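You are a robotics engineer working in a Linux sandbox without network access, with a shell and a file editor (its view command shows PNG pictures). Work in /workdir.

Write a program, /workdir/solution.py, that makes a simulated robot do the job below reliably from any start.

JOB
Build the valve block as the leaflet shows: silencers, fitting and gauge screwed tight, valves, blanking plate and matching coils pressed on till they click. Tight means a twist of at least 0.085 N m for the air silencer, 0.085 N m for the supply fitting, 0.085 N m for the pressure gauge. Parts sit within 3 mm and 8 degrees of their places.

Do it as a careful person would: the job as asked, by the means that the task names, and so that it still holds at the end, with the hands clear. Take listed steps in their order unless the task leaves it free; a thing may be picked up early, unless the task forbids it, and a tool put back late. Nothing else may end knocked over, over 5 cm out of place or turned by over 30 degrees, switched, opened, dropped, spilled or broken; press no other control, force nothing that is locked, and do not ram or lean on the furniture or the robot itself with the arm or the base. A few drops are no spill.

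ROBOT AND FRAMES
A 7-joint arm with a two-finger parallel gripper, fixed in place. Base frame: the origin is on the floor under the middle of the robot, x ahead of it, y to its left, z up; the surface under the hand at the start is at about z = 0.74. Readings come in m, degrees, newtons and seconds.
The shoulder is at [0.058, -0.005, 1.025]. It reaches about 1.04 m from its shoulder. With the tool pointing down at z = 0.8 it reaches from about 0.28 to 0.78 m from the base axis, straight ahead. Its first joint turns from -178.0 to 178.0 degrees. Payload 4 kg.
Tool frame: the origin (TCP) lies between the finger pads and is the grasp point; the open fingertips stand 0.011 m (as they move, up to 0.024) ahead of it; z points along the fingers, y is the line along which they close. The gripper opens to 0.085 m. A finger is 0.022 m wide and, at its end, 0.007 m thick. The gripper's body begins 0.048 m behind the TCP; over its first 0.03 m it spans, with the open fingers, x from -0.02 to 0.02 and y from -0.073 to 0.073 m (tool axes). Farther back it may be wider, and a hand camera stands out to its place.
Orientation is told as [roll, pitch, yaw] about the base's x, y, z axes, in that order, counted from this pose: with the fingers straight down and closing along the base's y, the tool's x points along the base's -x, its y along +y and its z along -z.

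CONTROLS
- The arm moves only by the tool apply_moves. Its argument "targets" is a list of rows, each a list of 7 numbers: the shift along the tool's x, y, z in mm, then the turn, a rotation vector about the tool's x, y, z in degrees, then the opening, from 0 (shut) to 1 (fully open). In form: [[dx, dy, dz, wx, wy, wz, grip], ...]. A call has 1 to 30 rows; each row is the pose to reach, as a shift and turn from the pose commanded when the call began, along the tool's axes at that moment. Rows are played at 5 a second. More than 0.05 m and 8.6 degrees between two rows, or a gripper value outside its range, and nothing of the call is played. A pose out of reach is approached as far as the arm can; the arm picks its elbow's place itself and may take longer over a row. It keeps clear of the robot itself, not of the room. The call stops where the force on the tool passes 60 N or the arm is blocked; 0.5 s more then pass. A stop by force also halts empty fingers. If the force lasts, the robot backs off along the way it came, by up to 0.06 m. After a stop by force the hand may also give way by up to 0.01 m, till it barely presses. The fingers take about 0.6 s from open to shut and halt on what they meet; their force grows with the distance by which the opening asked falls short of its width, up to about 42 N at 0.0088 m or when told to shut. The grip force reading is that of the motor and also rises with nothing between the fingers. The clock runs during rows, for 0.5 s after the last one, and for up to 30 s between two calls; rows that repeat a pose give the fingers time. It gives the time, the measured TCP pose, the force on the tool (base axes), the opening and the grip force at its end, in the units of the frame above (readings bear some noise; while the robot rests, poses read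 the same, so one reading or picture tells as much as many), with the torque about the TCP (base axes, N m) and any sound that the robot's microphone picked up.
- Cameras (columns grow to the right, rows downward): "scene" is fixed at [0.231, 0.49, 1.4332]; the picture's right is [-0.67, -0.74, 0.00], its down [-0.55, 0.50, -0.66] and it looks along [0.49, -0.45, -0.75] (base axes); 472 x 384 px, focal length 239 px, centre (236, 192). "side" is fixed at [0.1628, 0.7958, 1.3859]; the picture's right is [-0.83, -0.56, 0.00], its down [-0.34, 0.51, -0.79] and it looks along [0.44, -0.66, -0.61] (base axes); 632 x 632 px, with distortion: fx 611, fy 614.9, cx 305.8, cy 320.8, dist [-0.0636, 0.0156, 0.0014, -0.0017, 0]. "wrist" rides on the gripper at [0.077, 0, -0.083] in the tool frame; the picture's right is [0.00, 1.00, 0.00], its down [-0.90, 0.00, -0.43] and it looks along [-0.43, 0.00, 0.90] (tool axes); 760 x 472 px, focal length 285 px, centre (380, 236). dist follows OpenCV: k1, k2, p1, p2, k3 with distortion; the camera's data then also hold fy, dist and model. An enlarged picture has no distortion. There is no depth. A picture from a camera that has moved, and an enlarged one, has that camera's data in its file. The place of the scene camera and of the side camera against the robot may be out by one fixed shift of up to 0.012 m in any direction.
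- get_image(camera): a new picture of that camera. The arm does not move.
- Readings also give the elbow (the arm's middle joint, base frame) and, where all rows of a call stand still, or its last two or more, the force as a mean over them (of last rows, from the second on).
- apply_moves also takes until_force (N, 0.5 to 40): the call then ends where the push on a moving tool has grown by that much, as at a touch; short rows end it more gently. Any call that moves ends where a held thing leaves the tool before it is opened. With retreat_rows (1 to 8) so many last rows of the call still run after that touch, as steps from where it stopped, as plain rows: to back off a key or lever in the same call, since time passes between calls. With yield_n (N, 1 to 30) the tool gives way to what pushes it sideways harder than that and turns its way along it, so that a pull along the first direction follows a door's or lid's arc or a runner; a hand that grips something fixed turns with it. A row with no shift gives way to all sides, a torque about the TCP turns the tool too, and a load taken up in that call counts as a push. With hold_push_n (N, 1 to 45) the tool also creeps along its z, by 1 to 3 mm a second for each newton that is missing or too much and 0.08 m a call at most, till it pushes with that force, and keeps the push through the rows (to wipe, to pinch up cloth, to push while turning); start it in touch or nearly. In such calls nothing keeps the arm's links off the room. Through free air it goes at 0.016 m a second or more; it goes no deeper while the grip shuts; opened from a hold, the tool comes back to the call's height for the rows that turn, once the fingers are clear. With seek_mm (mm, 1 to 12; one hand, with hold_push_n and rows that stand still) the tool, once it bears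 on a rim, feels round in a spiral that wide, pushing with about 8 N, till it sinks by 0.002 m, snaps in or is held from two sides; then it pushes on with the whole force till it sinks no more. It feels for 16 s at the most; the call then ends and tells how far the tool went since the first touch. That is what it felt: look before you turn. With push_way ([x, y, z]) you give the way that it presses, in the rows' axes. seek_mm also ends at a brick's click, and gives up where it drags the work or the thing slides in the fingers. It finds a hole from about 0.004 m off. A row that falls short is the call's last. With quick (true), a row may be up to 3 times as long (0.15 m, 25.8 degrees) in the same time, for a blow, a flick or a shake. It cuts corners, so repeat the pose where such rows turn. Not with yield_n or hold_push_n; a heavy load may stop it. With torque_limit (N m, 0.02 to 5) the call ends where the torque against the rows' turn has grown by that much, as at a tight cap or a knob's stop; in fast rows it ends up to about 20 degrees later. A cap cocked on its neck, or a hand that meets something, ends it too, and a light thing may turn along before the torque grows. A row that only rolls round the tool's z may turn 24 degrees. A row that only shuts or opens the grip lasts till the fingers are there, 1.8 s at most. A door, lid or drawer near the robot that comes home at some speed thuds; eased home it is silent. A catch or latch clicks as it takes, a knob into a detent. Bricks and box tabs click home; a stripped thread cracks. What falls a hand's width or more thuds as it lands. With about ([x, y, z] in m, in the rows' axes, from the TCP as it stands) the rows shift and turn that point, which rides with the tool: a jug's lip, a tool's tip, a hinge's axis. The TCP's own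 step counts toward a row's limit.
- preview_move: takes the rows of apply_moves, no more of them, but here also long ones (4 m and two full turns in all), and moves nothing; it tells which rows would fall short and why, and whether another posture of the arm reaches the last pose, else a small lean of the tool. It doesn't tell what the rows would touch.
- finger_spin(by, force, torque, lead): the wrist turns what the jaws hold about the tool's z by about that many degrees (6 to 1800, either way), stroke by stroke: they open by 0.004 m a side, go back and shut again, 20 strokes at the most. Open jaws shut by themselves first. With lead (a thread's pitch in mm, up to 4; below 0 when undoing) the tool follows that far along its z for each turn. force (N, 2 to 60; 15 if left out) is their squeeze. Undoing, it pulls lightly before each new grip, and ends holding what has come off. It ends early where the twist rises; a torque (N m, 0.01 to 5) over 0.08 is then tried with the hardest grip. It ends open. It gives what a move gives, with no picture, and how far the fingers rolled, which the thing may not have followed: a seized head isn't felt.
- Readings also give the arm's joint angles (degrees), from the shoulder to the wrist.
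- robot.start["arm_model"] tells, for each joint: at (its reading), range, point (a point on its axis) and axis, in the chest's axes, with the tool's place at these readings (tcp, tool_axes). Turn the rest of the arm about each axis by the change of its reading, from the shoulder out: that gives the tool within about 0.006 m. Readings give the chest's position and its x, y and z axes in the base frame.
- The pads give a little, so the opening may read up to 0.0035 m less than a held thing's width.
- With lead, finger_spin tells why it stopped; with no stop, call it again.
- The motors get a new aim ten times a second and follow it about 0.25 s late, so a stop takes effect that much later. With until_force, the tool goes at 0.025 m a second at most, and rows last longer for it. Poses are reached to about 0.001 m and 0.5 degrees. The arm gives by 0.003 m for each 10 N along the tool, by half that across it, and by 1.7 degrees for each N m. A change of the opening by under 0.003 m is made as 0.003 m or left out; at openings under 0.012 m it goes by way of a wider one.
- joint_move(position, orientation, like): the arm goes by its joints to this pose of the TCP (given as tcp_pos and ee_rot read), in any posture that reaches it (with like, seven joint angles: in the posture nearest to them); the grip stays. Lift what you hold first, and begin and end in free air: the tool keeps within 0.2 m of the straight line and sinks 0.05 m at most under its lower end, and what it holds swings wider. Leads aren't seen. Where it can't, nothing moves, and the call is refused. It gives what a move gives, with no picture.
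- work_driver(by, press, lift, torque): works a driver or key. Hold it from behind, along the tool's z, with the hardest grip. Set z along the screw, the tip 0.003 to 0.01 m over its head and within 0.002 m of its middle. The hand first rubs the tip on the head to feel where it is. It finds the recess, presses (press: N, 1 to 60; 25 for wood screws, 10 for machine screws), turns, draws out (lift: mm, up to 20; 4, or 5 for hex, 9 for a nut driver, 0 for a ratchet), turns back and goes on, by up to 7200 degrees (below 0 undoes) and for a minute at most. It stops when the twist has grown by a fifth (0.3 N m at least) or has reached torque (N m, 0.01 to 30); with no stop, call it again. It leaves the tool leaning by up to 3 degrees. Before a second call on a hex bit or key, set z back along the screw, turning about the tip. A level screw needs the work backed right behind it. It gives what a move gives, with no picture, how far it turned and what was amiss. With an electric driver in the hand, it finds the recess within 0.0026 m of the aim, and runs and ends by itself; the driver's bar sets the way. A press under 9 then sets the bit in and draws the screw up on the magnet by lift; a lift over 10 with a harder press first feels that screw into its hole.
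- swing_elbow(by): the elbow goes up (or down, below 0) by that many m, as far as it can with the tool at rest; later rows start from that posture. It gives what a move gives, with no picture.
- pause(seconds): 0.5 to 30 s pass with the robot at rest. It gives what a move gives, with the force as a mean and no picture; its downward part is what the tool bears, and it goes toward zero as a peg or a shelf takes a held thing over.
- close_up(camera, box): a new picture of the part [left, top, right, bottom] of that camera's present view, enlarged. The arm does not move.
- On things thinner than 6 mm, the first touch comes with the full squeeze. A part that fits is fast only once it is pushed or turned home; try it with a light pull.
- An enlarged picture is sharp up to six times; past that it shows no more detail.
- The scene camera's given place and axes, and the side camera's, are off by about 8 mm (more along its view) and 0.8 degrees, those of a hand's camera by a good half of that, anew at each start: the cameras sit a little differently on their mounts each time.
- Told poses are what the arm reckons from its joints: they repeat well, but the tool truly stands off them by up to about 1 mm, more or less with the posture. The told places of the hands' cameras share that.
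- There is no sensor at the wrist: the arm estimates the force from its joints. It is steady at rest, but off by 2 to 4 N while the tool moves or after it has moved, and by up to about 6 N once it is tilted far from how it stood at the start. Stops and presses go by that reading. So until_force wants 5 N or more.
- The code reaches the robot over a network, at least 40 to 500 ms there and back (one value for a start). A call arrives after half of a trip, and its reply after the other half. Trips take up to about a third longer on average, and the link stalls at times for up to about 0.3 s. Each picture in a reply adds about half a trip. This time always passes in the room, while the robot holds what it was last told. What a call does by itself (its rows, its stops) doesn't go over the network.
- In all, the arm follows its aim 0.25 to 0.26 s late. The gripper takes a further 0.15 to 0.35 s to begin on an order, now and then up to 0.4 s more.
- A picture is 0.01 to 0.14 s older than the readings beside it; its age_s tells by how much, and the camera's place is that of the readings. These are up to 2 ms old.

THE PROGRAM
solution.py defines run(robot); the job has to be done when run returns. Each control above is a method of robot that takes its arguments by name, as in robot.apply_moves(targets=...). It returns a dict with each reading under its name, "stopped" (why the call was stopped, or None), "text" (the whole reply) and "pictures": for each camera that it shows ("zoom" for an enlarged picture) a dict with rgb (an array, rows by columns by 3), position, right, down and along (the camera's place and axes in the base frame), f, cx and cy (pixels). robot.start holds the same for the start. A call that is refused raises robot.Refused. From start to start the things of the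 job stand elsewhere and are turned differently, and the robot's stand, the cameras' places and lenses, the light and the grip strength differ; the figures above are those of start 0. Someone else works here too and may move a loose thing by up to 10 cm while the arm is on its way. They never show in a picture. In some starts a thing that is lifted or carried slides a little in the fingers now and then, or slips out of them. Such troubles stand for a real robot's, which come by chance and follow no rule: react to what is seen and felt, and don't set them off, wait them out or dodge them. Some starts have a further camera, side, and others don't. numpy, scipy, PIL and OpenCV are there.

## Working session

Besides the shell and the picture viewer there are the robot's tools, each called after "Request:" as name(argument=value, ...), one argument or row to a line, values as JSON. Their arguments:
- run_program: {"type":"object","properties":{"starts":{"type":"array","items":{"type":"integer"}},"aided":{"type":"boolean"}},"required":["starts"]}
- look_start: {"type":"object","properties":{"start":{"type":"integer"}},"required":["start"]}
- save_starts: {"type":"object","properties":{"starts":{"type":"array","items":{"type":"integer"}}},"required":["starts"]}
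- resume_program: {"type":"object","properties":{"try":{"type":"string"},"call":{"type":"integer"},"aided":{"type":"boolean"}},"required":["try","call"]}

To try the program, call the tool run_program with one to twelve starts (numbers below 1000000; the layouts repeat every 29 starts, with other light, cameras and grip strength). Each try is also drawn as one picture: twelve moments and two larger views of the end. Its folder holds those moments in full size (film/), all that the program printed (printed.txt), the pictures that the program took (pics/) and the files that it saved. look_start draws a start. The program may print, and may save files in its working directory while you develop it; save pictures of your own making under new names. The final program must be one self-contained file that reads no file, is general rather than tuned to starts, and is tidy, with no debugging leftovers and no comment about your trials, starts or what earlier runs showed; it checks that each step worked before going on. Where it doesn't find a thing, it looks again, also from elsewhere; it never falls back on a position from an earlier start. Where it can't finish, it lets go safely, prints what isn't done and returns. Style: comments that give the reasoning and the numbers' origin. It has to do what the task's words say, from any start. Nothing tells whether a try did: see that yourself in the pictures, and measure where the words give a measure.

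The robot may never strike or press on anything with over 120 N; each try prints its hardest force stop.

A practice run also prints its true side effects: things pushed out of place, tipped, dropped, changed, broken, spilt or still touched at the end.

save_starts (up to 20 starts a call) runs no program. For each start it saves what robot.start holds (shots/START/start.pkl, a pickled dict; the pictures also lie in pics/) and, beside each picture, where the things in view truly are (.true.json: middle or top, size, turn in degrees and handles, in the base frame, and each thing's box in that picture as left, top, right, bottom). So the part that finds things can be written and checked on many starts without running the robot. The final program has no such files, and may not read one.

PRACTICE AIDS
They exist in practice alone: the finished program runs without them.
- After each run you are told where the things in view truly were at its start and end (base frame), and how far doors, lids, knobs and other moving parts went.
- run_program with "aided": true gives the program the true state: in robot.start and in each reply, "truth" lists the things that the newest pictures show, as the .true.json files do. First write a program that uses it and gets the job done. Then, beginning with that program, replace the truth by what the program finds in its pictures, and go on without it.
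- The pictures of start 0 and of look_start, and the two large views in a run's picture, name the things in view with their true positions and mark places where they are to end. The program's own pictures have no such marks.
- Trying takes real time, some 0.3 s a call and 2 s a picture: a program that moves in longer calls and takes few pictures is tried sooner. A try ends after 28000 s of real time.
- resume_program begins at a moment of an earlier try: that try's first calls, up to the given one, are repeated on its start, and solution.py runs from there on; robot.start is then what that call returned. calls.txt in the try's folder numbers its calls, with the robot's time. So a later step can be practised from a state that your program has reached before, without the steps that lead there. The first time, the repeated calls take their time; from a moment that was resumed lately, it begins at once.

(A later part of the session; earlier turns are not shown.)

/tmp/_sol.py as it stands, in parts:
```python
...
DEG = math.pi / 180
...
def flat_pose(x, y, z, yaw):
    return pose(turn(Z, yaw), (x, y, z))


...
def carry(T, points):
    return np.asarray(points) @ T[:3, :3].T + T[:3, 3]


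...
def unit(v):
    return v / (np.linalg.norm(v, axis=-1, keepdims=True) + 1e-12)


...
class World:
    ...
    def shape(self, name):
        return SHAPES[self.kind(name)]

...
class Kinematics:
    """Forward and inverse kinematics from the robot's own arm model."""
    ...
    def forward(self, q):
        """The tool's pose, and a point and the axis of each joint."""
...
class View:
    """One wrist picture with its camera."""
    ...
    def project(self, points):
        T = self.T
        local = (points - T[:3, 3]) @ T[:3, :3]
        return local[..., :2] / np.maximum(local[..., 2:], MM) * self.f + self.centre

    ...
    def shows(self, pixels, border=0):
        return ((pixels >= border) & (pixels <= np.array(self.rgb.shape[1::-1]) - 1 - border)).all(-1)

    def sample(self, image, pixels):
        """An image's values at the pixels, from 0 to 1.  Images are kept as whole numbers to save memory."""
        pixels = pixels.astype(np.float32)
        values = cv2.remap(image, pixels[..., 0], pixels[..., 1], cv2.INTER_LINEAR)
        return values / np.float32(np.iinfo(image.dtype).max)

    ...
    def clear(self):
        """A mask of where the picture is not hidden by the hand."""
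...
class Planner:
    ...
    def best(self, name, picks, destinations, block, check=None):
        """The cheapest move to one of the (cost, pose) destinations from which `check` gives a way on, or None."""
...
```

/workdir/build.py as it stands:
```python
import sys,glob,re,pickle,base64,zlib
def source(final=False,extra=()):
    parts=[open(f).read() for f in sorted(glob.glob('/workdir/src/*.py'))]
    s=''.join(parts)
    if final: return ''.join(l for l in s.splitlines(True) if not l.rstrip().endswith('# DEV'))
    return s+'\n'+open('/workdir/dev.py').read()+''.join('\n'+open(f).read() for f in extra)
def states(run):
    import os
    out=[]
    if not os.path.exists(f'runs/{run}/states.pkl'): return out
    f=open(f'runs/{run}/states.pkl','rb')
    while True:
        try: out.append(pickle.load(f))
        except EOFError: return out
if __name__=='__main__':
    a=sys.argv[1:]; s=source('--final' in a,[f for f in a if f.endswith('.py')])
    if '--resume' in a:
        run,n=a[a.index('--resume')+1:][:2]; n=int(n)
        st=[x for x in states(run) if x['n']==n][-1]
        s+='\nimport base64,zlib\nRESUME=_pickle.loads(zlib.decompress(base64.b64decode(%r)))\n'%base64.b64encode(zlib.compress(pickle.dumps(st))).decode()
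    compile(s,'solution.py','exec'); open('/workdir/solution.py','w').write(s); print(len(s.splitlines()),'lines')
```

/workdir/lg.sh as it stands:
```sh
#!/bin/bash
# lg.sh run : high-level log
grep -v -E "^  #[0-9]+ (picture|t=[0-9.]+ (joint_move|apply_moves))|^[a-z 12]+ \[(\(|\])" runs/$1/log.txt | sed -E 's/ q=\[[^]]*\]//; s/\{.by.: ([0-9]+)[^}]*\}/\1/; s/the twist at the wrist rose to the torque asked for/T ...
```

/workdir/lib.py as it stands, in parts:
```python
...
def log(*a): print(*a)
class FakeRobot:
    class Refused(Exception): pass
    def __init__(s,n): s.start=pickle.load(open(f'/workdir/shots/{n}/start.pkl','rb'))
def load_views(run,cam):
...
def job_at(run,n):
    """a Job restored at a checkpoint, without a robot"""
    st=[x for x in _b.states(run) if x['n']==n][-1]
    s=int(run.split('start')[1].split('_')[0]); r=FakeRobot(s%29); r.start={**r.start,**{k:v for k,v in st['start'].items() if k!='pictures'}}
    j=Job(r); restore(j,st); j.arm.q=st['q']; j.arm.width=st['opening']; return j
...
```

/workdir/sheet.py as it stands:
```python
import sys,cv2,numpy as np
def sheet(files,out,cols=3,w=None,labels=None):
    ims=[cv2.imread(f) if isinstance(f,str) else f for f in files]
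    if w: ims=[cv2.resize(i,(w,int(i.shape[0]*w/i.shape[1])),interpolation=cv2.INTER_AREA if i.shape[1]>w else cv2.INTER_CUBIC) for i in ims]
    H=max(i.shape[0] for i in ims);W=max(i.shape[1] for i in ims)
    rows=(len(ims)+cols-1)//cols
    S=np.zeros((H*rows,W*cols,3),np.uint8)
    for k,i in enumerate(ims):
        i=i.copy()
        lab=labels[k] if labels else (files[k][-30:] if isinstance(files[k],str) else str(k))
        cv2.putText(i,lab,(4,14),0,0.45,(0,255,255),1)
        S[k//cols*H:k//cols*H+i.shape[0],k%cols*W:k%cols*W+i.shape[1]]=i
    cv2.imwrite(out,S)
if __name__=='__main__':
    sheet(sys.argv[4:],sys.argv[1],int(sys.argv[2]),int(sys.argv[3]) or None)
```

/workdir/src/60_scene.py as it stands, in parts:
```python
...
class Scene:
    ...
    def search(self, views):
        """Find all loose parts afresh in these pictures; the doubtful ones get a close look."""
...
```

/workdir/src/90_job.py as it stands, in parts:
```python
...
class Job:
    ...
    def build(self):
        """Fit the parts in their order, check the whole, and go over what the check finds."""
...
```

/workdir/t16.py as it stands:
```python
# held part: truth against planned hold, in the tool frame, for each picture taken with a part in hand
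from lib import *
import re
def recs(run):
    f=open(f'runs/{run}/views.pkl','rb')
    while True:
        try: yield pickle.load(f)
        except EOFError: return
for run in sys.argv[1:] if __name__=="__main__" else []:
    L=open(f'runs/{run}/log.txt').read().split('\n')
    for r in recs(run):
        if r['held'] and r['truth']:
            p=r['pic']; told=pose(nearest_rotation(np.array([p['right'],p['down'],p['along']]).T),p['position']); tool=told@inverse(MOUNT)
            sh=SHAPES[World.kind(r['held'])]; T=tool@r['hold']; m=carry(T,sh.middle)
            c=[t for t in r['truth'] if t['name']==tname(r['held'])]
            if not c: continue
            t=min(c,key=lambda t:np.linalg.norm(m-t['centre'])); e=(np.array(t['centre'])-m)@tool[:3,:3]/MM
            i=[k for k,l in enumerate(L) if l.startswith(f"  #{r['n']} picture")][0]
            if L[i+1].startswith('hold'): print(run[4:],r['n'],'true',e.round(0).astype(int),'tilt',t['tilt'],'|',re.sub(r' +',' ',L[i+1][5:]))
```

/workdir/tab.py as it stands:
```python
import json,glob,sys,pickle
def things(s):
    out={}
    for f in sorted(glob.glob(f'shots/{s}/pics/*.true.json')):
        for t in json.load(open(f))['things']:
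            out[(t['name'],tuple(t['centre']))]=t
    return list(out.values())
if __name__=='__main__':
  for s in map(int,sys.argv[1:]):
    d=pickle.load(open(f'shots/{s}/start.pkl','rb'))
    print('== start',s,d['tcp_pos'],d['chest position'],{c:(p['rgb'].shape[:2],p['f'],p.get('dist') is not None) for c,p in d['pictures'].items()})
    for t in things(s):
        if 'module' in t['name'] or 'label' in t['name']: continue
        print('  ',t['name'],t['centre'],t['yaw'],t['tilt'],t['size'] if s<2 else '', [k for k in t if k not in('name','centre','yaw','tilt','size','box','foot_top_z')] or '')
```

Request:
run_program(
  starts=[13,15,16,17,18,19,20,21,22,23],
  aided=true,
)

```text
start 13: the program ran to its end; ended at 1464 s after 609 calls; force stops 0; side effects: none; picture: runs/016_start13/film.png
truly, at the start (base frame, m): valve manifold middle [0.647, 0.148, 0.756], turned -92.0 degrees; air silencer middle [0.48, 0.305, 0.748], turned 34.0 degrees; air silencer middle [0.686, 0.361, 0.748], turned 162.0 degrees; supply fitting middle [0.509, 0.145, 0.749], turned -44.0 degrees; pressure gauge middle [0.743, 0.489, 0.76], turned 57.0 degrees; blue valve middle [0.505, -0.119, 0.75], turned 168.0 degrees; red valve middle [0.531, -0.246, 0.75], turned -105.0 degrees; yellow valve middle [0.556, 0.121, 0.75], turned -27.0 degrees; blanking plate middle [0.469, 0.063, 0.752], turned 147.0 degrees; blue solenoid coil middle [0.558, 0.22, 0.753], turned 179.0 degrees; red solenoid coil middle [0.527, 0.016, 0.753], turned -175.0 degrees; yellow solenoid coil middle [0.46, -0.024, 0.753], turned -125.0 degrees; valve holder middle [0.628, -0.095, 0.747], turned -90.0 degrees; red module box middle [0.443, -0.535, 0.753], turned -88.0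 degrees
truly, at the end (base frame, m): valve manifold middle [0.647, 0.148, 0.756], turned -92.0 degrees; air silencer middle [0.627, 0.259, 0.785], turned 118.0 degrees; air silencer middle [0.679, 0.257, 0.785], turned 28.0 degrees; supply fitting middle [0.625, 0.209, 0.782], turned 148.0 degrees; pressure gauge middle [0.675, 0.207, 0.79], turned 121.0 degrees; blue valve middle [0.65, 0.161, 0.797], turned -92.0 degrees; red valve middle [0.648, 0.121, 0.797], turned -92.0 degrees; yellow valve middle [0.647, 0.081, 0.797], turned -92.0 degrees; blanking plate middle [0.645, 0.041, 0.776], turned 88.0 degrees; blue solenoid coil middle [0.672, 0.16, 0.815], turned 134.0 degrees; red solenoid coil middle [0.67, 0.12, 0.815], turned -174.0 degrees; yellow solenoid coil middle [0.669, 0.08, 0.815], turned -125.0 degrees; valve block leaflet middle [0.817, 0.17, 0.873], turned -90.0 degrees; valve holder middle [0.628, -0.095, 0.747], turned -90.0 degrees; fitting holder middle [0.591, 0.409, 0.747], turned -89.0 degrees
The valve block is built.

start 15: the program ran to its end; ended at 1744 s after 657 calls; force stops 0; side effects: none; picture: runs/016_start15/film.png
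truly, at the start (base frame, m): valve manifold middle [0.595, 0.203, 0.756], turned -92.0 degrees; air silencer middle [0.51, 0.286, 0.748], turned 18.0 degrees; air silencer middle [0.443, 0.179, 0.748], turned -28.0 degrees; supply fitting middle [0.473, 0.07, 0.749], turned 110.0 degrees; pressure gauge middle [0.552, 0.554, 0.76], turned 31.0 degrees; blue valve middle [0.773, -0.155, 0.75], turned -5.0 degrees; red valve middle [0.455, -0.087, 0.75], turned -84.0 degrees; yellow valve middle [0.467, -0.245, 0.75], turned -42.0 degrees; blanking plate middle [0.418, 0.082, 0.752], turned -6.0 degrees; blue solenoid coil middle [0.679, -0.15, 0.753], turned -2.0 degrees; red solenoid coil middle [0.573, -0.253, 0.753], turned 25.0 degrees; yellow solenoid coil middle [0.472, 0.009, 0.753], turned 70.0 degrees; fitting holder middle [0.543, 0.41, 0.747], turned -90.0 degrees
truly, at the end (base frame, m): valve manifold middle [0.593, 0.203, 0.756], turned -93.0 degrees; air silencer middle [0.625, 0.311, 0.785], turned 118.0 degrees; air silencer middle [0.573, 0.313, 0.785], turned 89.0 degrees; supply fitting middle [0.571, 0.264, 0.782], turned 147.0 degrees; pressure gauge middle [0.621, 0.261, 0.79], turned -117.0 degrees; blue valve middle [0.595, 0.215, 0.797], turned -93.0 degrees; red valve middle [0.594, 0.176, 0.797], turned -93.0 degrees; yellow valve middle [0.592, 0.136, 0.797], turned -93.0 degrees; blanking plate middle [0.59, 0.096, 0.776], turned -92.0 degrees; blue solenoid coil middle [0.617, 0.215, 0.815], turned 56.0 degrees; red solenoid coil middle [0.616, 0.175, 0.815], turned 76.0 degrees; yellow solenoid coil middle [0.614, 0.135, 0.815], turned 85.0 degrees; valve holder middle [0.578, -0.095, 0.747], turned -90.0 degrees; valve block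 leaflet middle [0.767, 0.155, 0.873], turned -90.0 degrees
The valve block is built.

start 16: the program ran to its end; ended at 1357 s after 581 calls; force stops 0; side effects: none; picture: runs/016_start16/film.png
truly, at the start (base frame, m): valve manifold middle [0.699, 0.179, 0.756], turned -87.0 degrees; air silencer middle [0.617, 0.523, 0.748], turned -57.0 degrees; air silencer middle [0.606, 0.16, 0.748], turned 147.0 degrees; supply fitting middle [0.545, 0.163, 0.749], turned 152.0 degrees; pressure gauge middle [0.538, 0.292, 0.76], turned 13.0 degrees; blue valve middle [0.846, -0.174, 0.75], turned -168.0 degrees; red valve middle [0.636, -0.181, 0.779], turned 30.0 degrees; yellow valve middle [0.661, -0.025, 0.779], turned -86.0 degrees; blanking plate middle [0.571, -0.005, 0.752], turned -160.0 degrees; blue solenoid coil middle [0.51, -0.093, 0.753], turned -53.0 degrees; red solenoid coil middle [0.657, -0.285, 0.753], turned 9.0 degrees; yellow solenoid coil middle [0.601, 0.067, 0.753], turned -156.0 degrees; blue module box middle [0.393, -0.535, 0.753], turned -92.0 degrees; red module box middle [0.493, -0.535, 0.753], turned -88.0 degrees
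truly, at the end (base frame, m): valve manifold middle [0.698, 0.178, 0.756], turned -89.0 degrees; air silencer middle [0.723, 0.288, 0.785], turned 90.0 degrees; air silencer middle [0.671, 0.287, 0.785], turned -148.0 degrees; supply fitting middle [0.672, 0.237, 0.782], turned 92.0 degrees; pressure gauge middle [0.722, 0.238, 0.79], turned 179.0 degrees; blue valve middle [0.699, 0.191, 0.797], turned -89.0 degrees; red valve middle [0.7, 0.151, 0.797], turned -89.0 degrees; yellow valve middle [0.701, 0.111, 0.797], turned -89.0 degrees; blanking plate middle [0.701, 0.071, 0.776], turned -89.0 degrees; blue solenoid coil middle [0.721, 0.191, 0.815], turned -77.0 degrees; red solenoid coil middle [0.722, 0.151, 0.815], turned 44.0 degrees; yellow solenoid coil middle [0.723, 0.111, 0.815], turned 23.0 degrees; valve holder middle [0.666, -0.094, 0.747], turned -86.0 degrees; valve block leaflet middle [0.867, 0.17, 0.873], turned -90.0 degrees
The valve block is built.

start 17: the program ran to its end; ended at 1514 s after 624 calls; force stops 0; side effects: none; picture: runs/016_start17/film.png
truly, at the start (base frame, m): valve manifold middle [0.557, 0.225, 0.756], turned -45.0 degrees; air silencer middle [0.447, 0.501, 0.748], turned 162.0 degrees; air silencer middle [0.304, 0.249, 0.748], turned 80.0 degrees; supply fitting middle [0.412, 0.527, 0.749], turned 34.0 degrees; pressure gauge middle [0.409, 0.211, 0.76], turned -9.0 degrees; blue valve middle [0.43, 0.107, 0.75], turned -168.0 degrees; red valve middle [0.729, -0.077, 0.752], turned -130.0 degrees; yellow valve middle [0.557, 0.032, 0.75], turned 24.0 degrees; blanking plate middle [0.935, -0.021, 0.752], turned 106.0 degrees; blue solenoid coil middle [0.763, -0.171, 0.753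], turned -57.0 degrees; red solenoid coil middle [0.655, -0.042, 0.753], turned 119.0 degrees; yellow solenoid coil middle [0.475, -0.009, 0.753], turned -89.0 degrees; fitting holder middle [0.342, 0.356, 0.747], turned -45.0 degrees; valve block leaflet middle [0.71, 0.317, 0.873], turned -45.0 degrees
truly, at the end (base frame, m): valve manifold middle [0.557, 0.225, 0.756], turned -45.0 degrees; air silencer middle [0.462, 0.285, 0.785], turned 17.0 degrees; air silencer middle [0.498, 0.321, 0.785], turned -101.0 degrees; supply fitting middle [0.497, 0.249, 0.782], turned 15.0 degrees; pressure gauge middle [0.532, 0.285, 0.79], turned 101.0 degrees; blue valve middle [0.549, 0.235, 0.796], turned -45.0 degrees; red valve middle [0.578, 0.207, 0.796], turned -45.0 degrees; yellow valve middle [0.606, 0.179, 0.796], turned -45.0 degrees; blanking plate middle [0.634, 0.15, 0.776], turned 135.0 degrees; blue solenoid coil middle [0.565, 0.251, 0.815], turned -15.0 degrees; red solenoid coil middle [0.593, 0.223, 0.815], turned 136.0 degrees; yellow solenoid coil middle [0.622, 0.194, 0.815], turned -77.0 degrees; fitting holder middle [0.341, 0.355, 0.747], turned -45.0 degrees; valve block leaflet middle [0.71, 0.317, 0.873], turned -45.0 degrees; valve holder middle [0.722, 0.022, 0.747], turned -45.0 degrees
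The valve block is built.

start 18: the program ran to its end; ended at 1320 s after 591 calls; force stops 0; side effects: none; picture: runs/016_start18/film.png
truly, at the start (base frame, m): valve manifold middle [0.694, 0.084, 0.756], turned -91.0 degrees; air silencer middle [0.685, 0.451, 0.748], turned 72.0 degrees; air silencer middle [0.731, 0.279, 0.748], turned 93.0 degrees; supply fitting middle [0.552, 0.259, 0.749], turned 159.0 degrees; pressure gauge middle [0.529, 0.072, 0.76], turned -120.0 degrees; blue valve middle [0.532, -0.036, 0.75], turned -100.0 degrees; red valve middle [0.557, -0.222, 0.75], turned 126.0 degrees; yellow valve middle [0.716, -0.352, 0.75], turned 79.0 degrees; blanking plate middle [0.681, -0.149, 0.759], turned -93.0 degrees; blue solenoid coil middle [0.568, 0.151, 0.753], turned 94.0 degrees; red solenoid coil middle [0.513, -0.113, 0.753], turned -35.0 degrees; yellow solenoid coil middle [0.577, -0.119, 0.753], turned -171.0 degrees; valve holder middle [0.68, -0.172, 0.747], turned -93.0 degrees; fitting holder middle [0.643, 0.31, 0.747], turned -90.0 degrees; valve block leaflet middle [0.863, 0.118, 0.873], turned -90.0 degrees
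truly, at the end (base frame, m): valve manifold middle [0.688, 0.088, 0.756], turned -93.0 degrees; air silencer middle [0.669, 0.2, 0.785], turned 88.0 degrees; air silencer middle [0.721, 0.197, 0.785], turned 31.0 degrees; supply fitting middle [0.666, 0.15, 0.782], turned -3.0 degrees; pressure gauge middle [0.716, 0.147, 0.79], turned -152.0 degrees; blue valve middle [0.69, 0.101, 0.797], turned -93.0 degrees; red valve middle [0.688, 0.061, 0.797], turned -93.0 degrees; yellow valve middle [0.686, 0.022, 0.797], turned -93.0 degrees; blanking plate middle [0.684, -0.019, 0.776], turned -93.0 degrees; blue solenoid coil middle [0.712, 0.1, 0.815], turned 64.0 degrees; red solenoid coil middle [0.71, 0.06, 0.815], turned -12.0 degrees; yellow solenoid coil middle [0.708, 0.02, 0.815], turned -141.0 degrees; valve holder middle [0.676, -0.172, 0.747], turned -92.0 degrees; valve block leaflet middle [0.863, 0.118, 0.873], turned -90.0 degrees; fitting holder middle [0.642, 0.308, 0.747], turned -91.0 degrees
The valve block is built.

start 19: the program ran to its end; ended at 1591 s after 713 calls; force stops 0; side effects: none; picture: runs/016_start19/film.png
truly, at the start (base frame, m): valve manifold middle [0.688, 0.101, 0.756], turned -85.0 degrees; air silencer middle [0.727, 0.325, 0.748], turned 37.0 degrees; air silencer middle [0.61, 0.426, 0.748], turned -127.0 degrees; supply fitting middle [0.665, 0.37, 0.749], turned 102.0 degrees; pressure gauge middle [0.57, 0.063, 0.76], turned 175.0 degrees; blue valve middle [0.819, -0.308, 0.75], turned -73.0 degrees; red valve middle [0.547, -0.334, 0.75], turned -89.0 degrees; yellow valve middle [0.545, -0.139, 0.75], turned 166.0 degrees; blanking plate middle [0.503, 0.097, 0.752], turned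 -3.0 degrees; blue solenoid coil middle [0.621, -0.355, 0.753], turned 9.0 degrees; red solenoid coil middle [0.521, -0.033, 0.753], turned -171.0 degrees; yellow solenoid coil middle [0.572, -0.048, 0.753], turned 155.0 degrees; valve holder middle [0.678, -0.195, 0.747], turned -90.0 degrees
truly, at the end (base frame, m): valve manifold middle [0.688, 0.102, 0.756], turned -85.0 degrees; air silencer middle [0.655, 0.209, 0.785], turned 125.0 degrees; air silencer middle [0.706, 0.213, 0.785], turned 36.0 degrees; supply fitting middle [0.659, 0.159, 0.782], turned 95.0 degrees; pressure gauge middle [0.709, 0.164, 0.79], turned -82.0 degrees; blue valve middle [0.689, 0.115, 0.796], turned -85.0 degrees; red valve middle [0.693, 0.075, 0.797], turned -85.0 degrees; yellow valve middle [0.696, 0.035, 0.797], turned -85.0 degrees; blanking plate middle [0.699, -0.005, 0.776], turned 95.0 degrees; blue solenoid coil middle [0.711, 0.117, 0.815], turned 50.0 degrees; red solenoid coil middle [0.715, 0.077, 0.815], turned -161.0 degrees; yellow solenoid coil middle [0.718, 0.037, 0.815], turned 157.0 degrees; valve holder middle [0.681, -0.19, 0.747], turned -91.0 degrees; valve block leaflet middle [0.867, 0.042, 0.873], turned -90.0 degrees
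The valve block is built.

start 20: the program ran to its end; ended at 1320 s after 604 calls; force stops 0; side effects: none; picture: runs/016_start20/film.png
truly, at the start (base frame, m): valve manifold middle [0.576, 0.153, 0.756], turned -89.0 degrees; air silencer middle [0.411, 0.279, 0.748], turned -84.0 degrees; air silencer middle [0.423, 0.218, 0.748], turned -91.0 degrees; supply fitting middle [0.471, 0.275, 0.749], turned -23.0 degrees; pressure gauge middle [0.574, 0.491, 0.76], turned 26.0 degrees; blue valve middle [0.513, -0.076, 0.75], turned -171.0 degrees; red valve middle [0.454, -0.048, 0.75], turned -61.0 degrees; yellow valve middle [0.447, -0.279, 0.75], turned 41.0 degrees; blanking plate middle [0.712, -0.281, 0.752], turned 120.0 degrees; blue solenoid coil middle [0.411, 0.07, 0.753], turned -129.0 degrees; red solenoid coil middle [0.484, -0.135, 0.753], turned -150.0 degrees; yellow solenoid coil middle [0.446, 0.159, 0.753], turned -55.0 degrees; valve holder middle [0.6, -0.125, 0.747], turned -81.0 degrees; valve block leaflet middle [0.775, 0.125, 0.873], turned -90.0 degrees; fitting holder middle [0.543, 0.36, 0.747], turned -90.0 degrees
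truly, at the end (base frame, m): valve manifold middle [0.577, 0.153, 0.756], turned -89.0 degrees; air silencer middle [0.551, 0.263, 0.785], turned 124.0 degrees; air silencer middle [0.603, 0.264, 0.785], turned 34.0 degrees; supply fitting middle [0.551, 0.213, 0.782], turned 61.0 degrees; pressure gauge middle [0.601, 0.213, 0.79], turned -83.0 degrees; blue valve middle [0.579, 0.166, 0.796], turned -89.0 degrees; red valve middle [0.579, 0.126, 0.797], turned -89.0 degrees; yellow valve middle [0.58, 0.086, 0.797], turned -89.0 degrees; blanking plate middle [0.58, 0.046, 0.776], turned 91.0 degrees; blue solenoid coil middle [0.601, 0.166, 0.815], turned -103.0 degrees; red solenoid coil middle [0.601, 0.127, 0.815], turned -121.0 degrees; yellow solenoid coil middle [0.602, 0.087, 0.815], turned -61.0 degrees; valve holder middle [0.6, -0.125, 0.747], turned -81.0 degrees; valve block leaflet middle [0.775, 0.125, 0.873], turned -90.0 degrees
The valve block is built.

start 21: the program ran to its end; ended at 1561 s after 626 calls; force stops 0; side effects: none; picture: runs/016_start21/film.png
truly, at the start (base frame, m): valve manifold middle [0.62, 0.18, 0.756], turned -95.0 degrees; air silencer middle [0.64, 0.543, 0.748], turned 80.0 degrees; air silencer middle [0.476, 0.349, 0.748], turned 147.0 degrees; supply fitting middle [0.445, 0.181, 0.749], turned -33.0 degrees; pressure gauge middle [0.762, 0.43, 0.76], turned 106.0 degrees; blue valve middle [0.553, -0.246, 0.75], turned -24.0 degrees; red valve middle [0.76, -0.16, 0.75], turned -153.0 degrees; yellow valve middle [0.59, 0.028, 0.763], turned -77.0 degrees; blanking plate middle [0.478, -0.133, 0.752], turned -173.0 degrees; blue solenoid coil middle [0.529, 0.245, 0.753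], turned -158.0 degrees; red solenoid coil middle [0.522, 0.142, 0.753], turned 104.0 degrees; yellow solenoid coil middle [0.529, -0.139, 0.753], turned -7.0 degrees; valve holder middle [0.628, -0.095, 0.747], turned -90.0 degrees; valve block leaflet middle [0.804, 0.162, 0.873], turned -89.0 degrees
truly, at the end (base frame, m): valve manifold middle [0.62, 0.181, 0.756], turned -95.0 degrees; air silencer middle [0.657, 0.288, 0.785], turned 115.0 degrees; air silencer middle [0.605, 0.292, 0.785], turned 25.0 degrees; supply fitting middle [0.601, 0.243, 0.782], turned 116.0 degrees; pressure gauge middle [0.65, 0.238, 0.79], turned -137.0 degrees; blue valve middle [0.623, 0.194, 0.797], turned -95.0 degrees; red valve middle [0.62, 0.154, 0.797], turned -95.0 degrees; yellow valve middle [0.616, 0.114, 0.797], turned -95.0 degrees; blanking plate middle [0.613, 0.074, 0.776], turned -95.0 degrees; blue solenoid coil middle [0.645, 0.192, 0.815], turned 166.0 degrees; red solenoid coil middle [0.642, 0.152, 0.815], turned 69.0 degrees; yellow solenoid coil middle [0.638, 0.112, 0.815], turned -8.0 degrees; valve block leaflet middle [0.804, 0.162, 0.873], turned -89.0 degrees; valve holder middle [0.629, -0.098, 0.747], turned -90.0 degrees; fitting holder middle [0.592, 0.407, 0.747], turned -89.0 degrees
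The valve block is built.

start 22: the program ran to its end; ended at 1596 s after 713 calls; force stops 0; side effects: none; picture: runs/016_start22/film.png
truly, at the start (base frame, m): valve manifold middle [0.648, 0.064, 0.756], turned -88.0 degrees; air silencer middle [0.643, 0.432, 0.748], turned -123.0 degrees; air silencer middle [0.471, 0.108, 0.748], turned -130.0 degrees; supply fitting middle [0.668, 0.3, 0.749], turned -39.0 degrees; pressure gauge middle [0.549, 0.135, 0.76], turned 53.0 degrees; blue valve middle [0.441, -0.164, 0.75], turned 120.0 degrees; red valve middle [0.552, -0.315, 0.75], turned -37.0 degrees; yellow valve middle [0.507, -0.025, 0.75], turned 9.0 degrees; blanking plate middle [0.804, -0.256, 0.752], turned -67.0 degrees; blue solenoid coil middle [0.52, -0.224, 0.753], turned -13.0 degrees; red solenoid coil middle [0.779, -0.188, 0.753], turned 53.0 degrees; yellow solenoid coil middle [0.724, -0.288, 0.753], turned -33.0 degrees; fitting holder middle [0.625, 0.365, 0.747], turned -114.0 degrees
truly, at the end (base frame, m): valve manifold middle [0.649, 0.064, 0.756], turned -88.0 degrees; air silencer middle [0.672, 0.175, 0.785], turned -28.0 degrees; air silencer middle [0.62, 0.173, 0.785], turned 123.0 degrees; supply fitting middle [0.622, 0.123, 0.782], turned 3.0 degrees; pressure gauge middle [0.672, 0.125, 0.79], turned -168.0 degrees; blue valve middle [0.651, 0.077, 0.797], turned -88.0 degrees; red valve middle [0.652, 0.037, 0.797], turned -88.0 degrees; yellow valve middle [0.654, -0.003, 0.797], turned -88.0 degrees; blanking plate middle [0.655, -0.043, 0.776], turned -88.0 degrees; blue solenoid coil middle [0.673, 0.078, 0.815], turned 21.0 degrees; red solenoid coil middle [0.674, 0.037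, 0.815], turned 123.0 degrees; yellow solenoid coil middle [0.676, -0.002, 0.815], turned 1.0 degrees; valve holder middle [0.628, -0.194, 0.747], turned -90.0 degrees; valve block leaflet middle [0.813, 0.075, 0.873], turned -90.0 degrees
The valve block is built.

start 23: the program ran to its end; ended at 1372 s after 570 calls; force stops 0; side effects: none; picture: runs/016_start23/film.png
truly, at the start (base frame, m): valve manifold middle [0.645, 0.186, 0.756], turned -85.0 degrees; air silencer middle [0.484, 0.28, 0.748], turned -67.0 degrees; air silencer middle [0.542, 0.289, 0.748], turned -26.0 degrees; supply fitting middle [0.497, 0.169, 0.749], turned -153.0 degrees; pressure gauge middle [0.723, 0.467, 0.76], turned 54.0 degrees; blue valve middle [0.682, -0.021, 0.75], turned 165.0 degrees; red valve middle [0.764, -0.26, 0.75], turned 42.0 degrees; yellow valve middle [0.495, -0.075, 0.75], turned 63.0 degrees; blanking plate middle [0.465, 0.051, 0.752], turned -106.0 degrees; blue solenoid coil middle [0.518, -0.02, 0.753], turned -90.0 degrees; red solenoid coil middle [0.551, 0.149, 0.753], turned -142.0 degrees; yellow solenoid coil middle [0.489, -0.169, 0.753], turned -36.0 degrees; valve holder middle [0.628, -0.095, 0.747], turned -90.0 degrees
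truly, at the end (base frame, m): valve manifold middle [0.646, 0.184, 0.756], turned -85.0 degrees; air silencer middle [0.612, 0.291, 0.785], turned 51.0 degrees; air silencer middle [0.664, 0.296, 0.785], turned 158.0 degrees; supply fitting middle [0.617, 0.241, 0.782], turned 95.0 degrees; pressure gauge middle [0.666, 0.246, 0.79], turned 128.0 degrees; blue valve middle [0.647, 0.197, 0.797], turned -85.0 degrees; red valve middle [0.651, 0.157, 0.797], turned -85.0 degrees; yellow valve middle [0.654, 0.117, 0.797], turned -85.0 degrees; blanking plate middle [0.657, 0.077, 0.776], turned -85.0 degrees; blue solenoid coil middle [0.669, 0.199, 0.815], turned -49.0 degrees; red solenoid coil middle [0.673, 0.159, 0.815], turned -113.0 degrees; yellow solenoid coil middle [0.676, 0.119, 0.815], turned 5.0 degrees; valve holder middle [0.628, -0.096, 0.747], turned -90.0 degrees; valve block leaflet middle [0.817, 0.141, 0.873], turned -90.0 degrees
The valve block is built.
```

```bash
cd /workdir && cp solution.py keep/sol016.py && cp -r src keep/src016 && for s in 13 15 16 17 18 19 20 21 22 23; do echo "--- $s: $(grep -o 'real=[0-9]*' runs/016_start$s/log.txt | tail -1)"; ./lg.sh 016_start$s 110 | grep -E "TROU|SLID|felt|pushed|== final \['|set down"; grep -c REFUS runs/016_start$s/log.txt; done; ls runs/016_start13 runs/016_start13/film
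```

```text
--- 13: real=1683
felt 2.3 [-0.4 -1.2]
TROUBLE there is no free way for the arm
== set down fitting holder
20
--- 15: real=1923
TROUBLE the silencer 2 slipped out of the fingers
TROUBLE the blue valve slipped out of the fingers
hold blue valve SLID 0.46 0.99 0.8 [ 1. -0.5 -0. ] [-0.4 0.3 10.9] [0. 8.4 0. ]
felt 7.1 [-3. -0.5]
6
--- 16: real=1703
felt 7.6 [-4.5 -3.4]
hold red coil SLID 0.55 1.0 0.84 [ 0.1 -0.7 -0. ] [2.9 0.3 5.3] [-0. 2.4 0. ]
TROUBLE the yellow coil slipped out of the fingers
0
--- 17: real=1712
felt -1.2 [ 1.7 -4.4]
2
--- 18: real=1589
felt 1.9 [-0.4 -5.6]
felt 4.2 [-3.8 2.8]
felt 0.6 [-1.3 3.2]
felt 0.2 [-4.2 -0.5]
0
--- 19: real=1919
felt -1.3 [ 1.2 -0.1]
TROUBLE the gauge slipped out of the fingers
hold gauge SLID 0.8 1.0 0.92 [ 1. -0.7 0. ] [-0.2 -0.1 5.2] [-0. 1.8 -0. ]
TROUBLE the blue valve is not as it was
hold red valve SLID 0.25 0.97 0.7 [ 1.1 -1. 0. ] [-18.4 -0. 12.6] [ 0. -0.1 0. ]
felt -0.5 [4.3 8. ]
1
--- 20: real=1662
TROUBLE there is no free way for the arm
== set down fitting holder
27
--- 21: real=1728
TROUBLE there is no free way for the arm
== set down fitting holder
felt 4.2 [-0. -0.9]
hold yellow valve SLID 0.65 0.93 0.92 [ 4.7 -0.1 0. ] [2.7 0.5 9.6] [-0. 6.6 -0. ]
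felt -1.7 [-2.4 6.2]
20
--- 22: real=1870
TROUBLE the blue valve is not as it was
hold blue valve SLID 0.74 0.96 0.94 [-1.6 0.7 -0. ] [ 1.1 -0.5 0.8] [-0. 4.8 -0. ]
felt -1.0 [-1.1 5.7]
TROUBLE the plate did not click
pushed plate 32 0.4 [-14.1 0.1 32.8] True
0
--- 23: real=1703
felt 4.1 [ 0. -3.3]
0
runs/016_start13:
calls.txt
film
film.png
log.txt
pics
printed.txt
solution.py
states.pkl
views.pkl

runs/016_start13/film:
00_0s.png
01_30s.png
02_66s.png
03_125s.png
04_160s.png
05_230s.png
06_373s.png
07_574s.png
08_766s.png
09_1009s.png
10_1383s.png
11_1464s.png
```

```bash
cd /workdir && cat > t21.py <<'EOF'
# the leaflet as the start pictures show it, laid flat, for all layouts
from lib import *
import tab,json,glob
ims=[]
for n in range(29):
    s=pickle.load(open(f'shots/{n}/start.pkl','rb')); best=None
    T=[t for t in tab.things(n) if 'leaflet' in t['name']]
    if not T: print('no leaflet',n); continue
    t=T[0]; yaw=math.radians(t['yaw']); F=flat_pose(*t['centre'][:2],.74,yaw)
    u,v=np.meshgrid(np.linspace(-.22,.22,250),np.linspace(1.02,-.02,180)); P=carry(F,np.dstack([u,-.093+v*.186,v*.265]))
    for k,p in s['pictures'].items():
        if k=='wrist': continue
        L=(P-p['position'])@np.array([p['right'],p['down'],p['along']]).T; px=(L[...,:2]/L[...,2:]*p['f']+[p['cx'],p['cy']]).astype(np.float32)
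        ok=((px>0)&(px<p['rgb'].shape[1::-1])).all(-1).mean(); a=cv2.contourArea(px[[0,0,-1,-1],[0,-1,-1,0]])*ok**4
        if best is None or a>best[0]: best=(a,cv2.remap(p['rgb'][:,:,::-1],px[...,0],px[...,1],cv2.INTER_CUBIC))
    im=best[1].copy(); cv2.putText(im,str(n),(2,14),0,.5,(0,0,255),1); ims.append(im)
while len(ims)%6: ims.append(ims[0]*0)
cv2.imwrite('v/a.png',np.vstack([np.hstack(ims[i:i+6]) for i in range(0,len(ims),6)]))
EOF
python3 t21.py
```

```text
no leaflet 0
no leaflet 1
no leaflet 2
no leaflet 3
no leaflet 4
no leaflet 5
no leaflet 7
no leaflet 8
no leaflet 9
no leaflet 10
no leaflet 12
no leaflet 13
no leaflet 15
no leaflet 16
no leaflet 19
no leaflet 22
no leaflet 23
no leaflet 24
no leaflet 25
no leaflet 26
no leaflet 27
```

View /workdir/v/a.png

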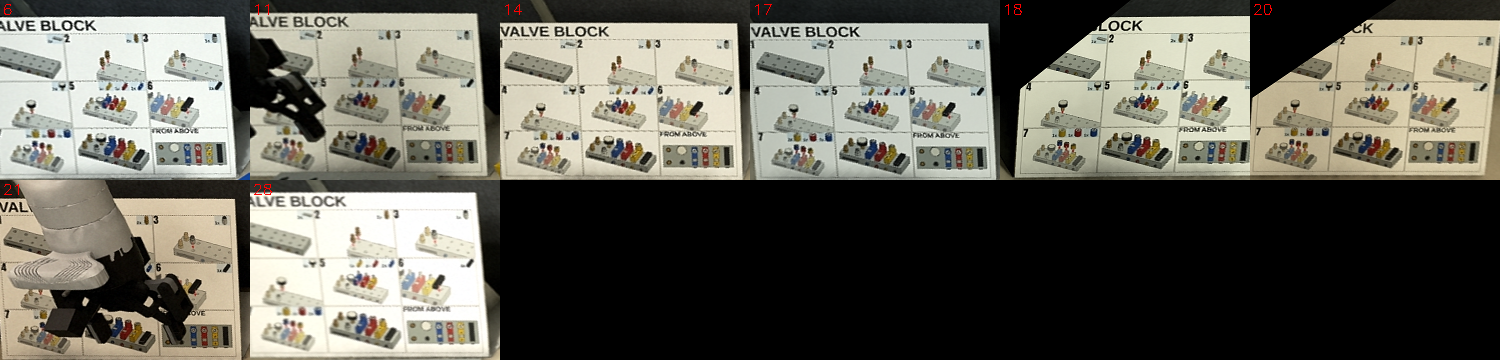

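```bash
cd /workdir && cat > t22.py <<'EOF'
from lib import *
from t16 import recs
import glob,build,itertools
ims=[]; seen=set()
j=Job(FakeRobot(0)); c=j.camera
for d in sorted(glob.glob('runs/01[3-9]_start*'),reverse=True):
    run=d[5:]; n=int(run.split('start')[1])%29
    if n in seen or n in(6,11,14,17,18,20,28): continue
    try: st=build.states(run)[0]
    except Exception: continue
    seen.add(n); F=st['poses']['leaflet']; c.fix=st['fix']
    u,v=np.meshgrid(np.linspace(-.21,.21,250),np.linspace(.62,-.0,110)); P=carry(F,np.dstack([u,v*.186,v*.265])); acc=np.zeros(P.shape); bestq=np.zeros(u.shape)
    for r in itertools.islice(recs(run),40):
        V=View(c,dict(r['pic'],rgb=cv2.imdecode(r['png'],1)),r['width']); px=V.project(P); ray=V.eye-P; dist=np.linalg.norm(ray,axis=2)
        q=V.shows(px,3)*(V.sample(V.clear(),px)>.9)*V.f/dist*(unit(ray)@(F[:3,:3]@unit(np.array([0,-.265,.186]))))
        m=q>bestq; acc[m]=V.sample(V.rgb,px)[m]; bestq=np.maximum(q,bestq)
    im=(acc[:,:,::-1]**.8*255).astype(np.uint8).copy(); cv2.putText(im,str(n),(2,14),0,.5,(0,0,255),1); ims.append(im)
while len(ims)%6: ims.append(ims[0]*0)
cv2.imwrite('v/a.png',np.vstack([np.hstack(ims[i:i+6]) for i in range(0,len(ims),6)]))
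EOF
python3 t22.py; for s in 13 20 21; do grep -n -B26 "no free way" runs/016_start$s/log.txt | grep -v picture | sed -E 's/ F=.*q=/ q=/; s/it found no way.*//' | cut -c1-190 | head -12; grep -m1 "no way" runs/016_start$s/log.txt | cut -c100-; echo; done
```

```text
267-REFUSED joint_move {'position': [0.52, 0.26, 0.86], 'like': [24.53, 36.0, -20.2, 101.63, 45.86, 39.05, 29.58]} 
268-  #198 t=574.0 joint_move   p=[0.5006, 0.136, 0.8986] r=[-0.3, 37.4, -133.7] q=[-18, 24, -22, 128, 100, -17, -59] 
269-REFUSED joint_move {'position': [0.52, 0.26, 0.9], 'like': [25.25, 30.73, -21.39, 104.73, 51.81, 39.38, 18.37]} 
270-REFUSED joint_move {'position': [0.62, 0.19, 0.85], 'like': [8.6, 36.31, -15.08, 110.54, 87.37, 9.67, -23.53]} 
271-  #199 t=576.6 joint_move   p=[0.5011, 0.1356, 0.9185] r=[-0.3, 37.3, -133.7] q=[-15, 20, -19, 126, 110, -21, -70] 
272-REFUSED joint_move {'position': [0.42, 0.18, 0.92], 'like': [20.84, 10.07, -13.96, 136.94, 84.73, 11.76, -36.04]} 
273-  #200 t=578.9 joint_move   p=[0.5009, 0.1357, 0.9583] r=[-0.3, 37.3, -133.7] q=[-11, 14, -13, 123, 123, -28, -86] 
274-REFUSED joint_move {'position': [0.52, 0.22, 0.96], 'like': [13.24, 15.9, -20.76, 121.32, 63.98, 15.31, -11.18]} 
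275-REFUSED joint_move {'position': [0.66, 0.22, 0.93], 'like': [13.14, 30.04, -8.62, 107.48, 102.37, 2.93, -41.2]} 
276-  #201 t=581.6 joint_move   p=[0.5005, 0.1352, 0.9986] r=[-0.3, 37.3, -133.7] q=[-9, 9, -9, 119, 132, -34, -97] 
277-REFUSED joint_move {'position': [0.66, 0.22, 0.93], 'like': [13.14, 30.04, -8.62, 107.48, 102.37, 2.93, -41.2]} 
278-  #202 t=584.1 joint_move   p=[0.5011, 0.1338, 1.0983] r=[-0.2, 37.3, -133.8] q=[-7, 2, -6, 106, 145, -50, -115] 
05, 29.58]} it found no way there; nothing moved

191-REFUSED joint_move {'position': [0.43, 0.3, 0.86], 'like': [38.16, 28.69, 2.93, 109.08, -10.94, 32.15, 34.36]} 
192-  #144 t=356.7 joint_move   p=[0.3915, 0.2771, 0.906] r=[-0.1, 33.9, -174.4] q=[69, 18, 13, 129, -116, -24, 71] 
193-REFUSED joint_move {'position': [0.42, 0.29, 0.91], 'like': [56.32, 19.02, 25.9, 120.58, -37.22, 23.68, 49.28]} 
194-REFUSED joint_move {'position': [0.35, 0.45, 0.87], 'like': [68.46, 28.54, 9.99, 119.36, -69.61, -1.42, 60.99]} 
195-  #145 t=358.6 joint_move   p=[0.391, 0.2778, 0.9265] r=[-0.2, 34.0, -174.4] q=[65, 15, 8, 127, -121, -28, 77] 
196-REFUSED joint_move {'position': [0.37, 0.26, 0.93], 'like': [2.05, 10.2, -34.17, 136.54, -48.53, 3.94, 65.51]} 
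197-  #146 t=360.4 joint_move   p=[0.3913, 0.2782, 0.9662] r=[-0.2, 34.0, -174.5] q=[62, 10, 4, 123, -131, -35, 89] 
198-REFUSED joint_move {'position': [0.42, 0.29, 0.97], 'like': [25.08, 8.99, -8.03, 128.04, -53.53, 11.2, 69.12]} 
199-REFUSED joint_move {'position': [0.39, 0.48, 0.96], 'like': [63.13, 22.77, 3.02, 115.09, -80.71, -9.15, 74.49]} 
200-  #147 t=362.5 joint_move   p=[0.391, 0.2784, 1.0067] r=[-0.2, 34.0, -174.5] q=[60, 6, 2, 118, -138, -41, 98] 
201-REFUSED joint_move {'position': [0.39, 0.48, 0.96], 'like': [63.13, 22.77, 3.02, 115.09, -80.71, -9.15, 74.49]} 
202-  #148 t=364.7 joint_move   p=[0.3904, 0.2796, 1.1059] r=[-0.2, 34.0, -174.4] q=[59, 0, 0, 105, -148, -57, 114] 
15, 34.36]} it found no way there; nothing moved

281-REFUSED joint_move {'position': [0.49, 0.28, 0.86], 'like': [33.7, 36.17, -17.59, 102.63, 50.06, 44.3, 23.65]} 
282-  #208 t=612.7 joint_move   p=[0.4421, 0.1691, 0.896] r=[-0.1, 30.2, -123.0] q=[-1, 18, -10, 129, 122, -23, -79] 
283-REFUSED joint_move {'position': [0.48, 0.24, 0.9], 'like': [18.91, 23.02, -23.66, 122.6, 71.95, 22.04, -17.15]} 
284-REFUSED joint_move {'position': [0.61, 0.24, 0.87], 'like': [20.63, 34.07, -6.79, 110.85, 104.09, 7.78, -38.77]} 
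285-  #209 t=615.2 joint_move   p=[0.4418, 0.1693, 0.9161] r=[-0.1, 30.2, -123.0] q=[1, 15, -7, 127, 128, -27, -86] 
286-REFUSED joint_move {'position': [0.61, 0.24, 0.87], 'like': [20.63, 34.07, -6.79, 110.85, 104.09, 7.78, -38.77]} 
287-  #210 t=617.4 joint_move   p=[0.442, 0.169, 0.9564] r=[-0.1, 30.3, -123.0] q=[4, 10, -3, 123, 137, -34, -97] 
288-REFUSED joint_move {'position': [0.48, 0.24, 0.96], 'like': [26.39, 12.58, -11.44, 128.18, 88.05, 12.35, -32.24]} 
289-REFUSED joint_move {'position': [0.63, 0.28, 0.95], 'like': [24.16, 28.6, -2.19, 107.32, 114.02, 0.71, -50.64]} 
290-  #211 t=620.1 joint_move   p=[0.4434, 0.169, 0.9963] r=[-0.1, 30.3, -123.0] q=[6, 6, -1, 119, 144, -41, -105] 
291-REFUSED joint_move {'position': [0.63, 0.28, 0.95], 'like': [24.16, 28.6, -2.19, 107.32, 114.02, 0.71, -50.64]} 
292-  #212 t=622.6 joint_move   p=[0.443, 0.1695, 1.0964] r=[-0.3, 30.2, -122.8] q=[7, 0, 0, 105, 153, -58, -118] 
.3, 23.65]} it found no way there; nothing moved
```

View /workdir/v/a.png

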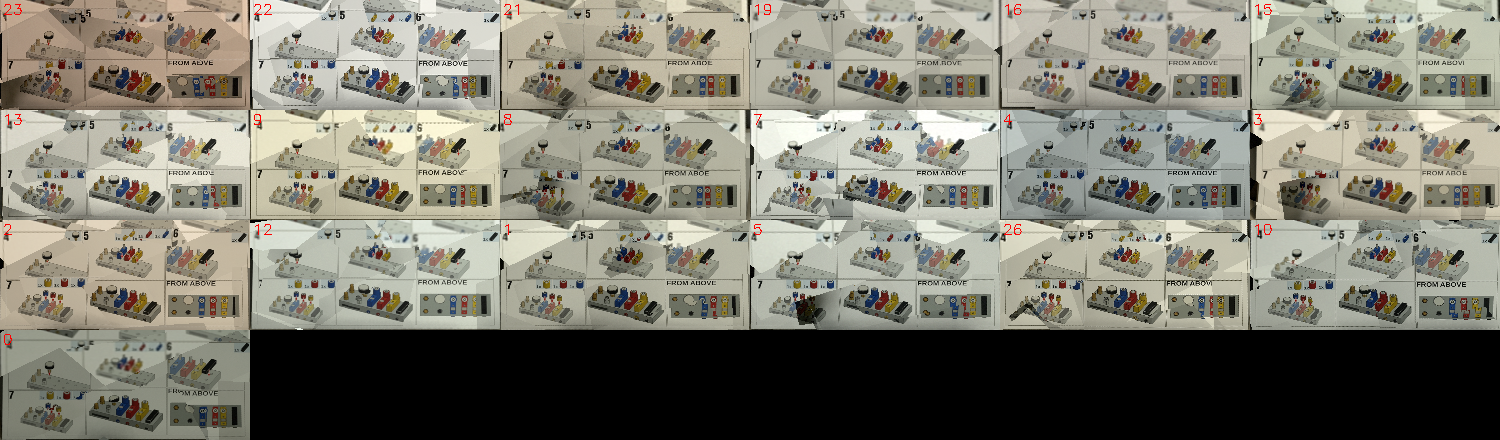

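```bash
cd /workdir && cat > t23.py <<'EOF'
from lib import *
import re,glob
A=[];Rf=[]
for d in sorted(glob.glob('runs/01[56]_start*')):
    n=int(d.split('start')[1]); k=Kinematics(FakeRobot(n%29).start); q=None
    def feat(q0,q1):
        P=np.array([k.forward(q0+(q1-q0)*s)[0][:3,3] for s in np.linspace(0,1,15)]); a,b=P[0],P[-1]; t=np.clip((P-a)@(b-a)/((b-a)@(b-a)+1e-9),0,1)
        return min(a[2],b[2])-P[:,2].min(),np.linalg.norm(P-a-t[:,None]*(b-a),axis=1).max(),np.abs(q1-q0).max()/DEG,P[:,2].min(),abs(q1[5])/DEG,q1[3]/DEG
    for l in open(d+'/log.txt'):
        m=re.search(r' q=(\[.*?\])',l)
        if m:
            q1=np.radians(eval(m.group(1)))
            if 'joint_move' in l and q is not None and np.abs(q1-q).max()>.2: A.append(feat(q,q1))
            q=q1
        elif l.startswith('REFUSED'):
            Rf.append(feat(q,np.radians(eval(re.search(r"'like': (\[.*?\])",l).group(1)))))
A=np.array(A);Rf=np.array(Rf); print(len(A),len(Rf))
for i,nm in enumerate(('sink','off','dq','minz','q6','q4')): print(nm,'accepted',np.percentile(A[:,i],[0,1,50,90,99,100]).round(3),'refused',np.percentile(Rf[:,i],[0,10,25,50,75,100]).round(3))
print(Rf[Rf[:,0]<.045].round(3)[:25])
EOF
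python3 t23.py
```

```text
4256 79
sink accepted [0.    0.    0.    0.003 0.019 0.044] refused [0.    0.    0.    0.    0.    0.011]
off accepted [0.    0.    0.006 0.013 0.031 0.061] refused [0.006 0.014 0.021 0.025 0.044 0.125]
dq accepted [12. 12. 28. 44. 52. 92.] refused [ 34.01   40.29   44.76   45.54   61.215 106.17 ]
minz accepted [0.767 0.789 0.923 1.116 1.218 1.225] refused [0.817 0.851 0.896 0.966 1.1   1.105]
q6 accepted [  0.   8.  72.  89.  99. 110.] refused [ 0.71   5.382  5.7    9.05  22.905 87.14 ]
q4 accepted [  6.    25.55  72.   102.   129.   138.  ] refused [ 30.85  104.724 110.85  111.52  121.96  136.94 ]
[[  0.006   0.034  48.23    0.844  28.23  110.23 ]
 [  0.      0.047  57.57    0.897  31.06  112.26 ]
 [  0.      0.006  34.7     0.851  19.7   103.39 ]
 [  0.01    0.049  60.58    0.842  39.05  101.63 ]
 [  0.      0.068  77.37    0.892  39.38  104.73 ]
 [  0.      0.011  35.47    0.85    9.67  110.54 ]
 [  0.001   0.019  35.84    0.917  11.76  136.94 ]
 [  0.      0.047  74.82    0.958  15.31  121.32 ]
 [  0.      0.013  44.8     0.935   2.93  107.48 ]
 [  0.      0.023  55.8     0.935   2.93  107.48 ]
 [  0.      0.122 106.17    1.098  50.56  114.66 ]
 [  0.      0.025  45.54    1.1     5.8   110.94 ]
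 [  0.      0.025  45.54    1.1     5.8   110.94 ]
 [  0.      0.025  45.54    1.1     5.8   110.94 ]
 [  0.      0.025  45.54    1.1     5.8   110.94 ]
 [  0.      0.025  45.54    1.1     5.8   110.94 ]
 [  0.      0.025  45.54    1.1     5.8   110.94 ]
 [  0.      0.025  45.54    1.1     5.8   110.94 ]
 [  0.      0.025  45.54    1.1     5.8   110.94 ]
 [  0.      0.025  45.54    1.1     5.8   110.94 ]
 [  0.      0.025  45.54    1.1     5.8   110.94 ]
 [  0.      0.025  45.54    1.1     5.8   110.94 ]
 [  0.      0.025  45.54    1.1     5.8   110.94 ]
 [  0.011   0.036  52.23    0.817  28.23  116.6  ]
 [  0.004   0.07   65.02    0.862  41.02  109.89 ]]
```

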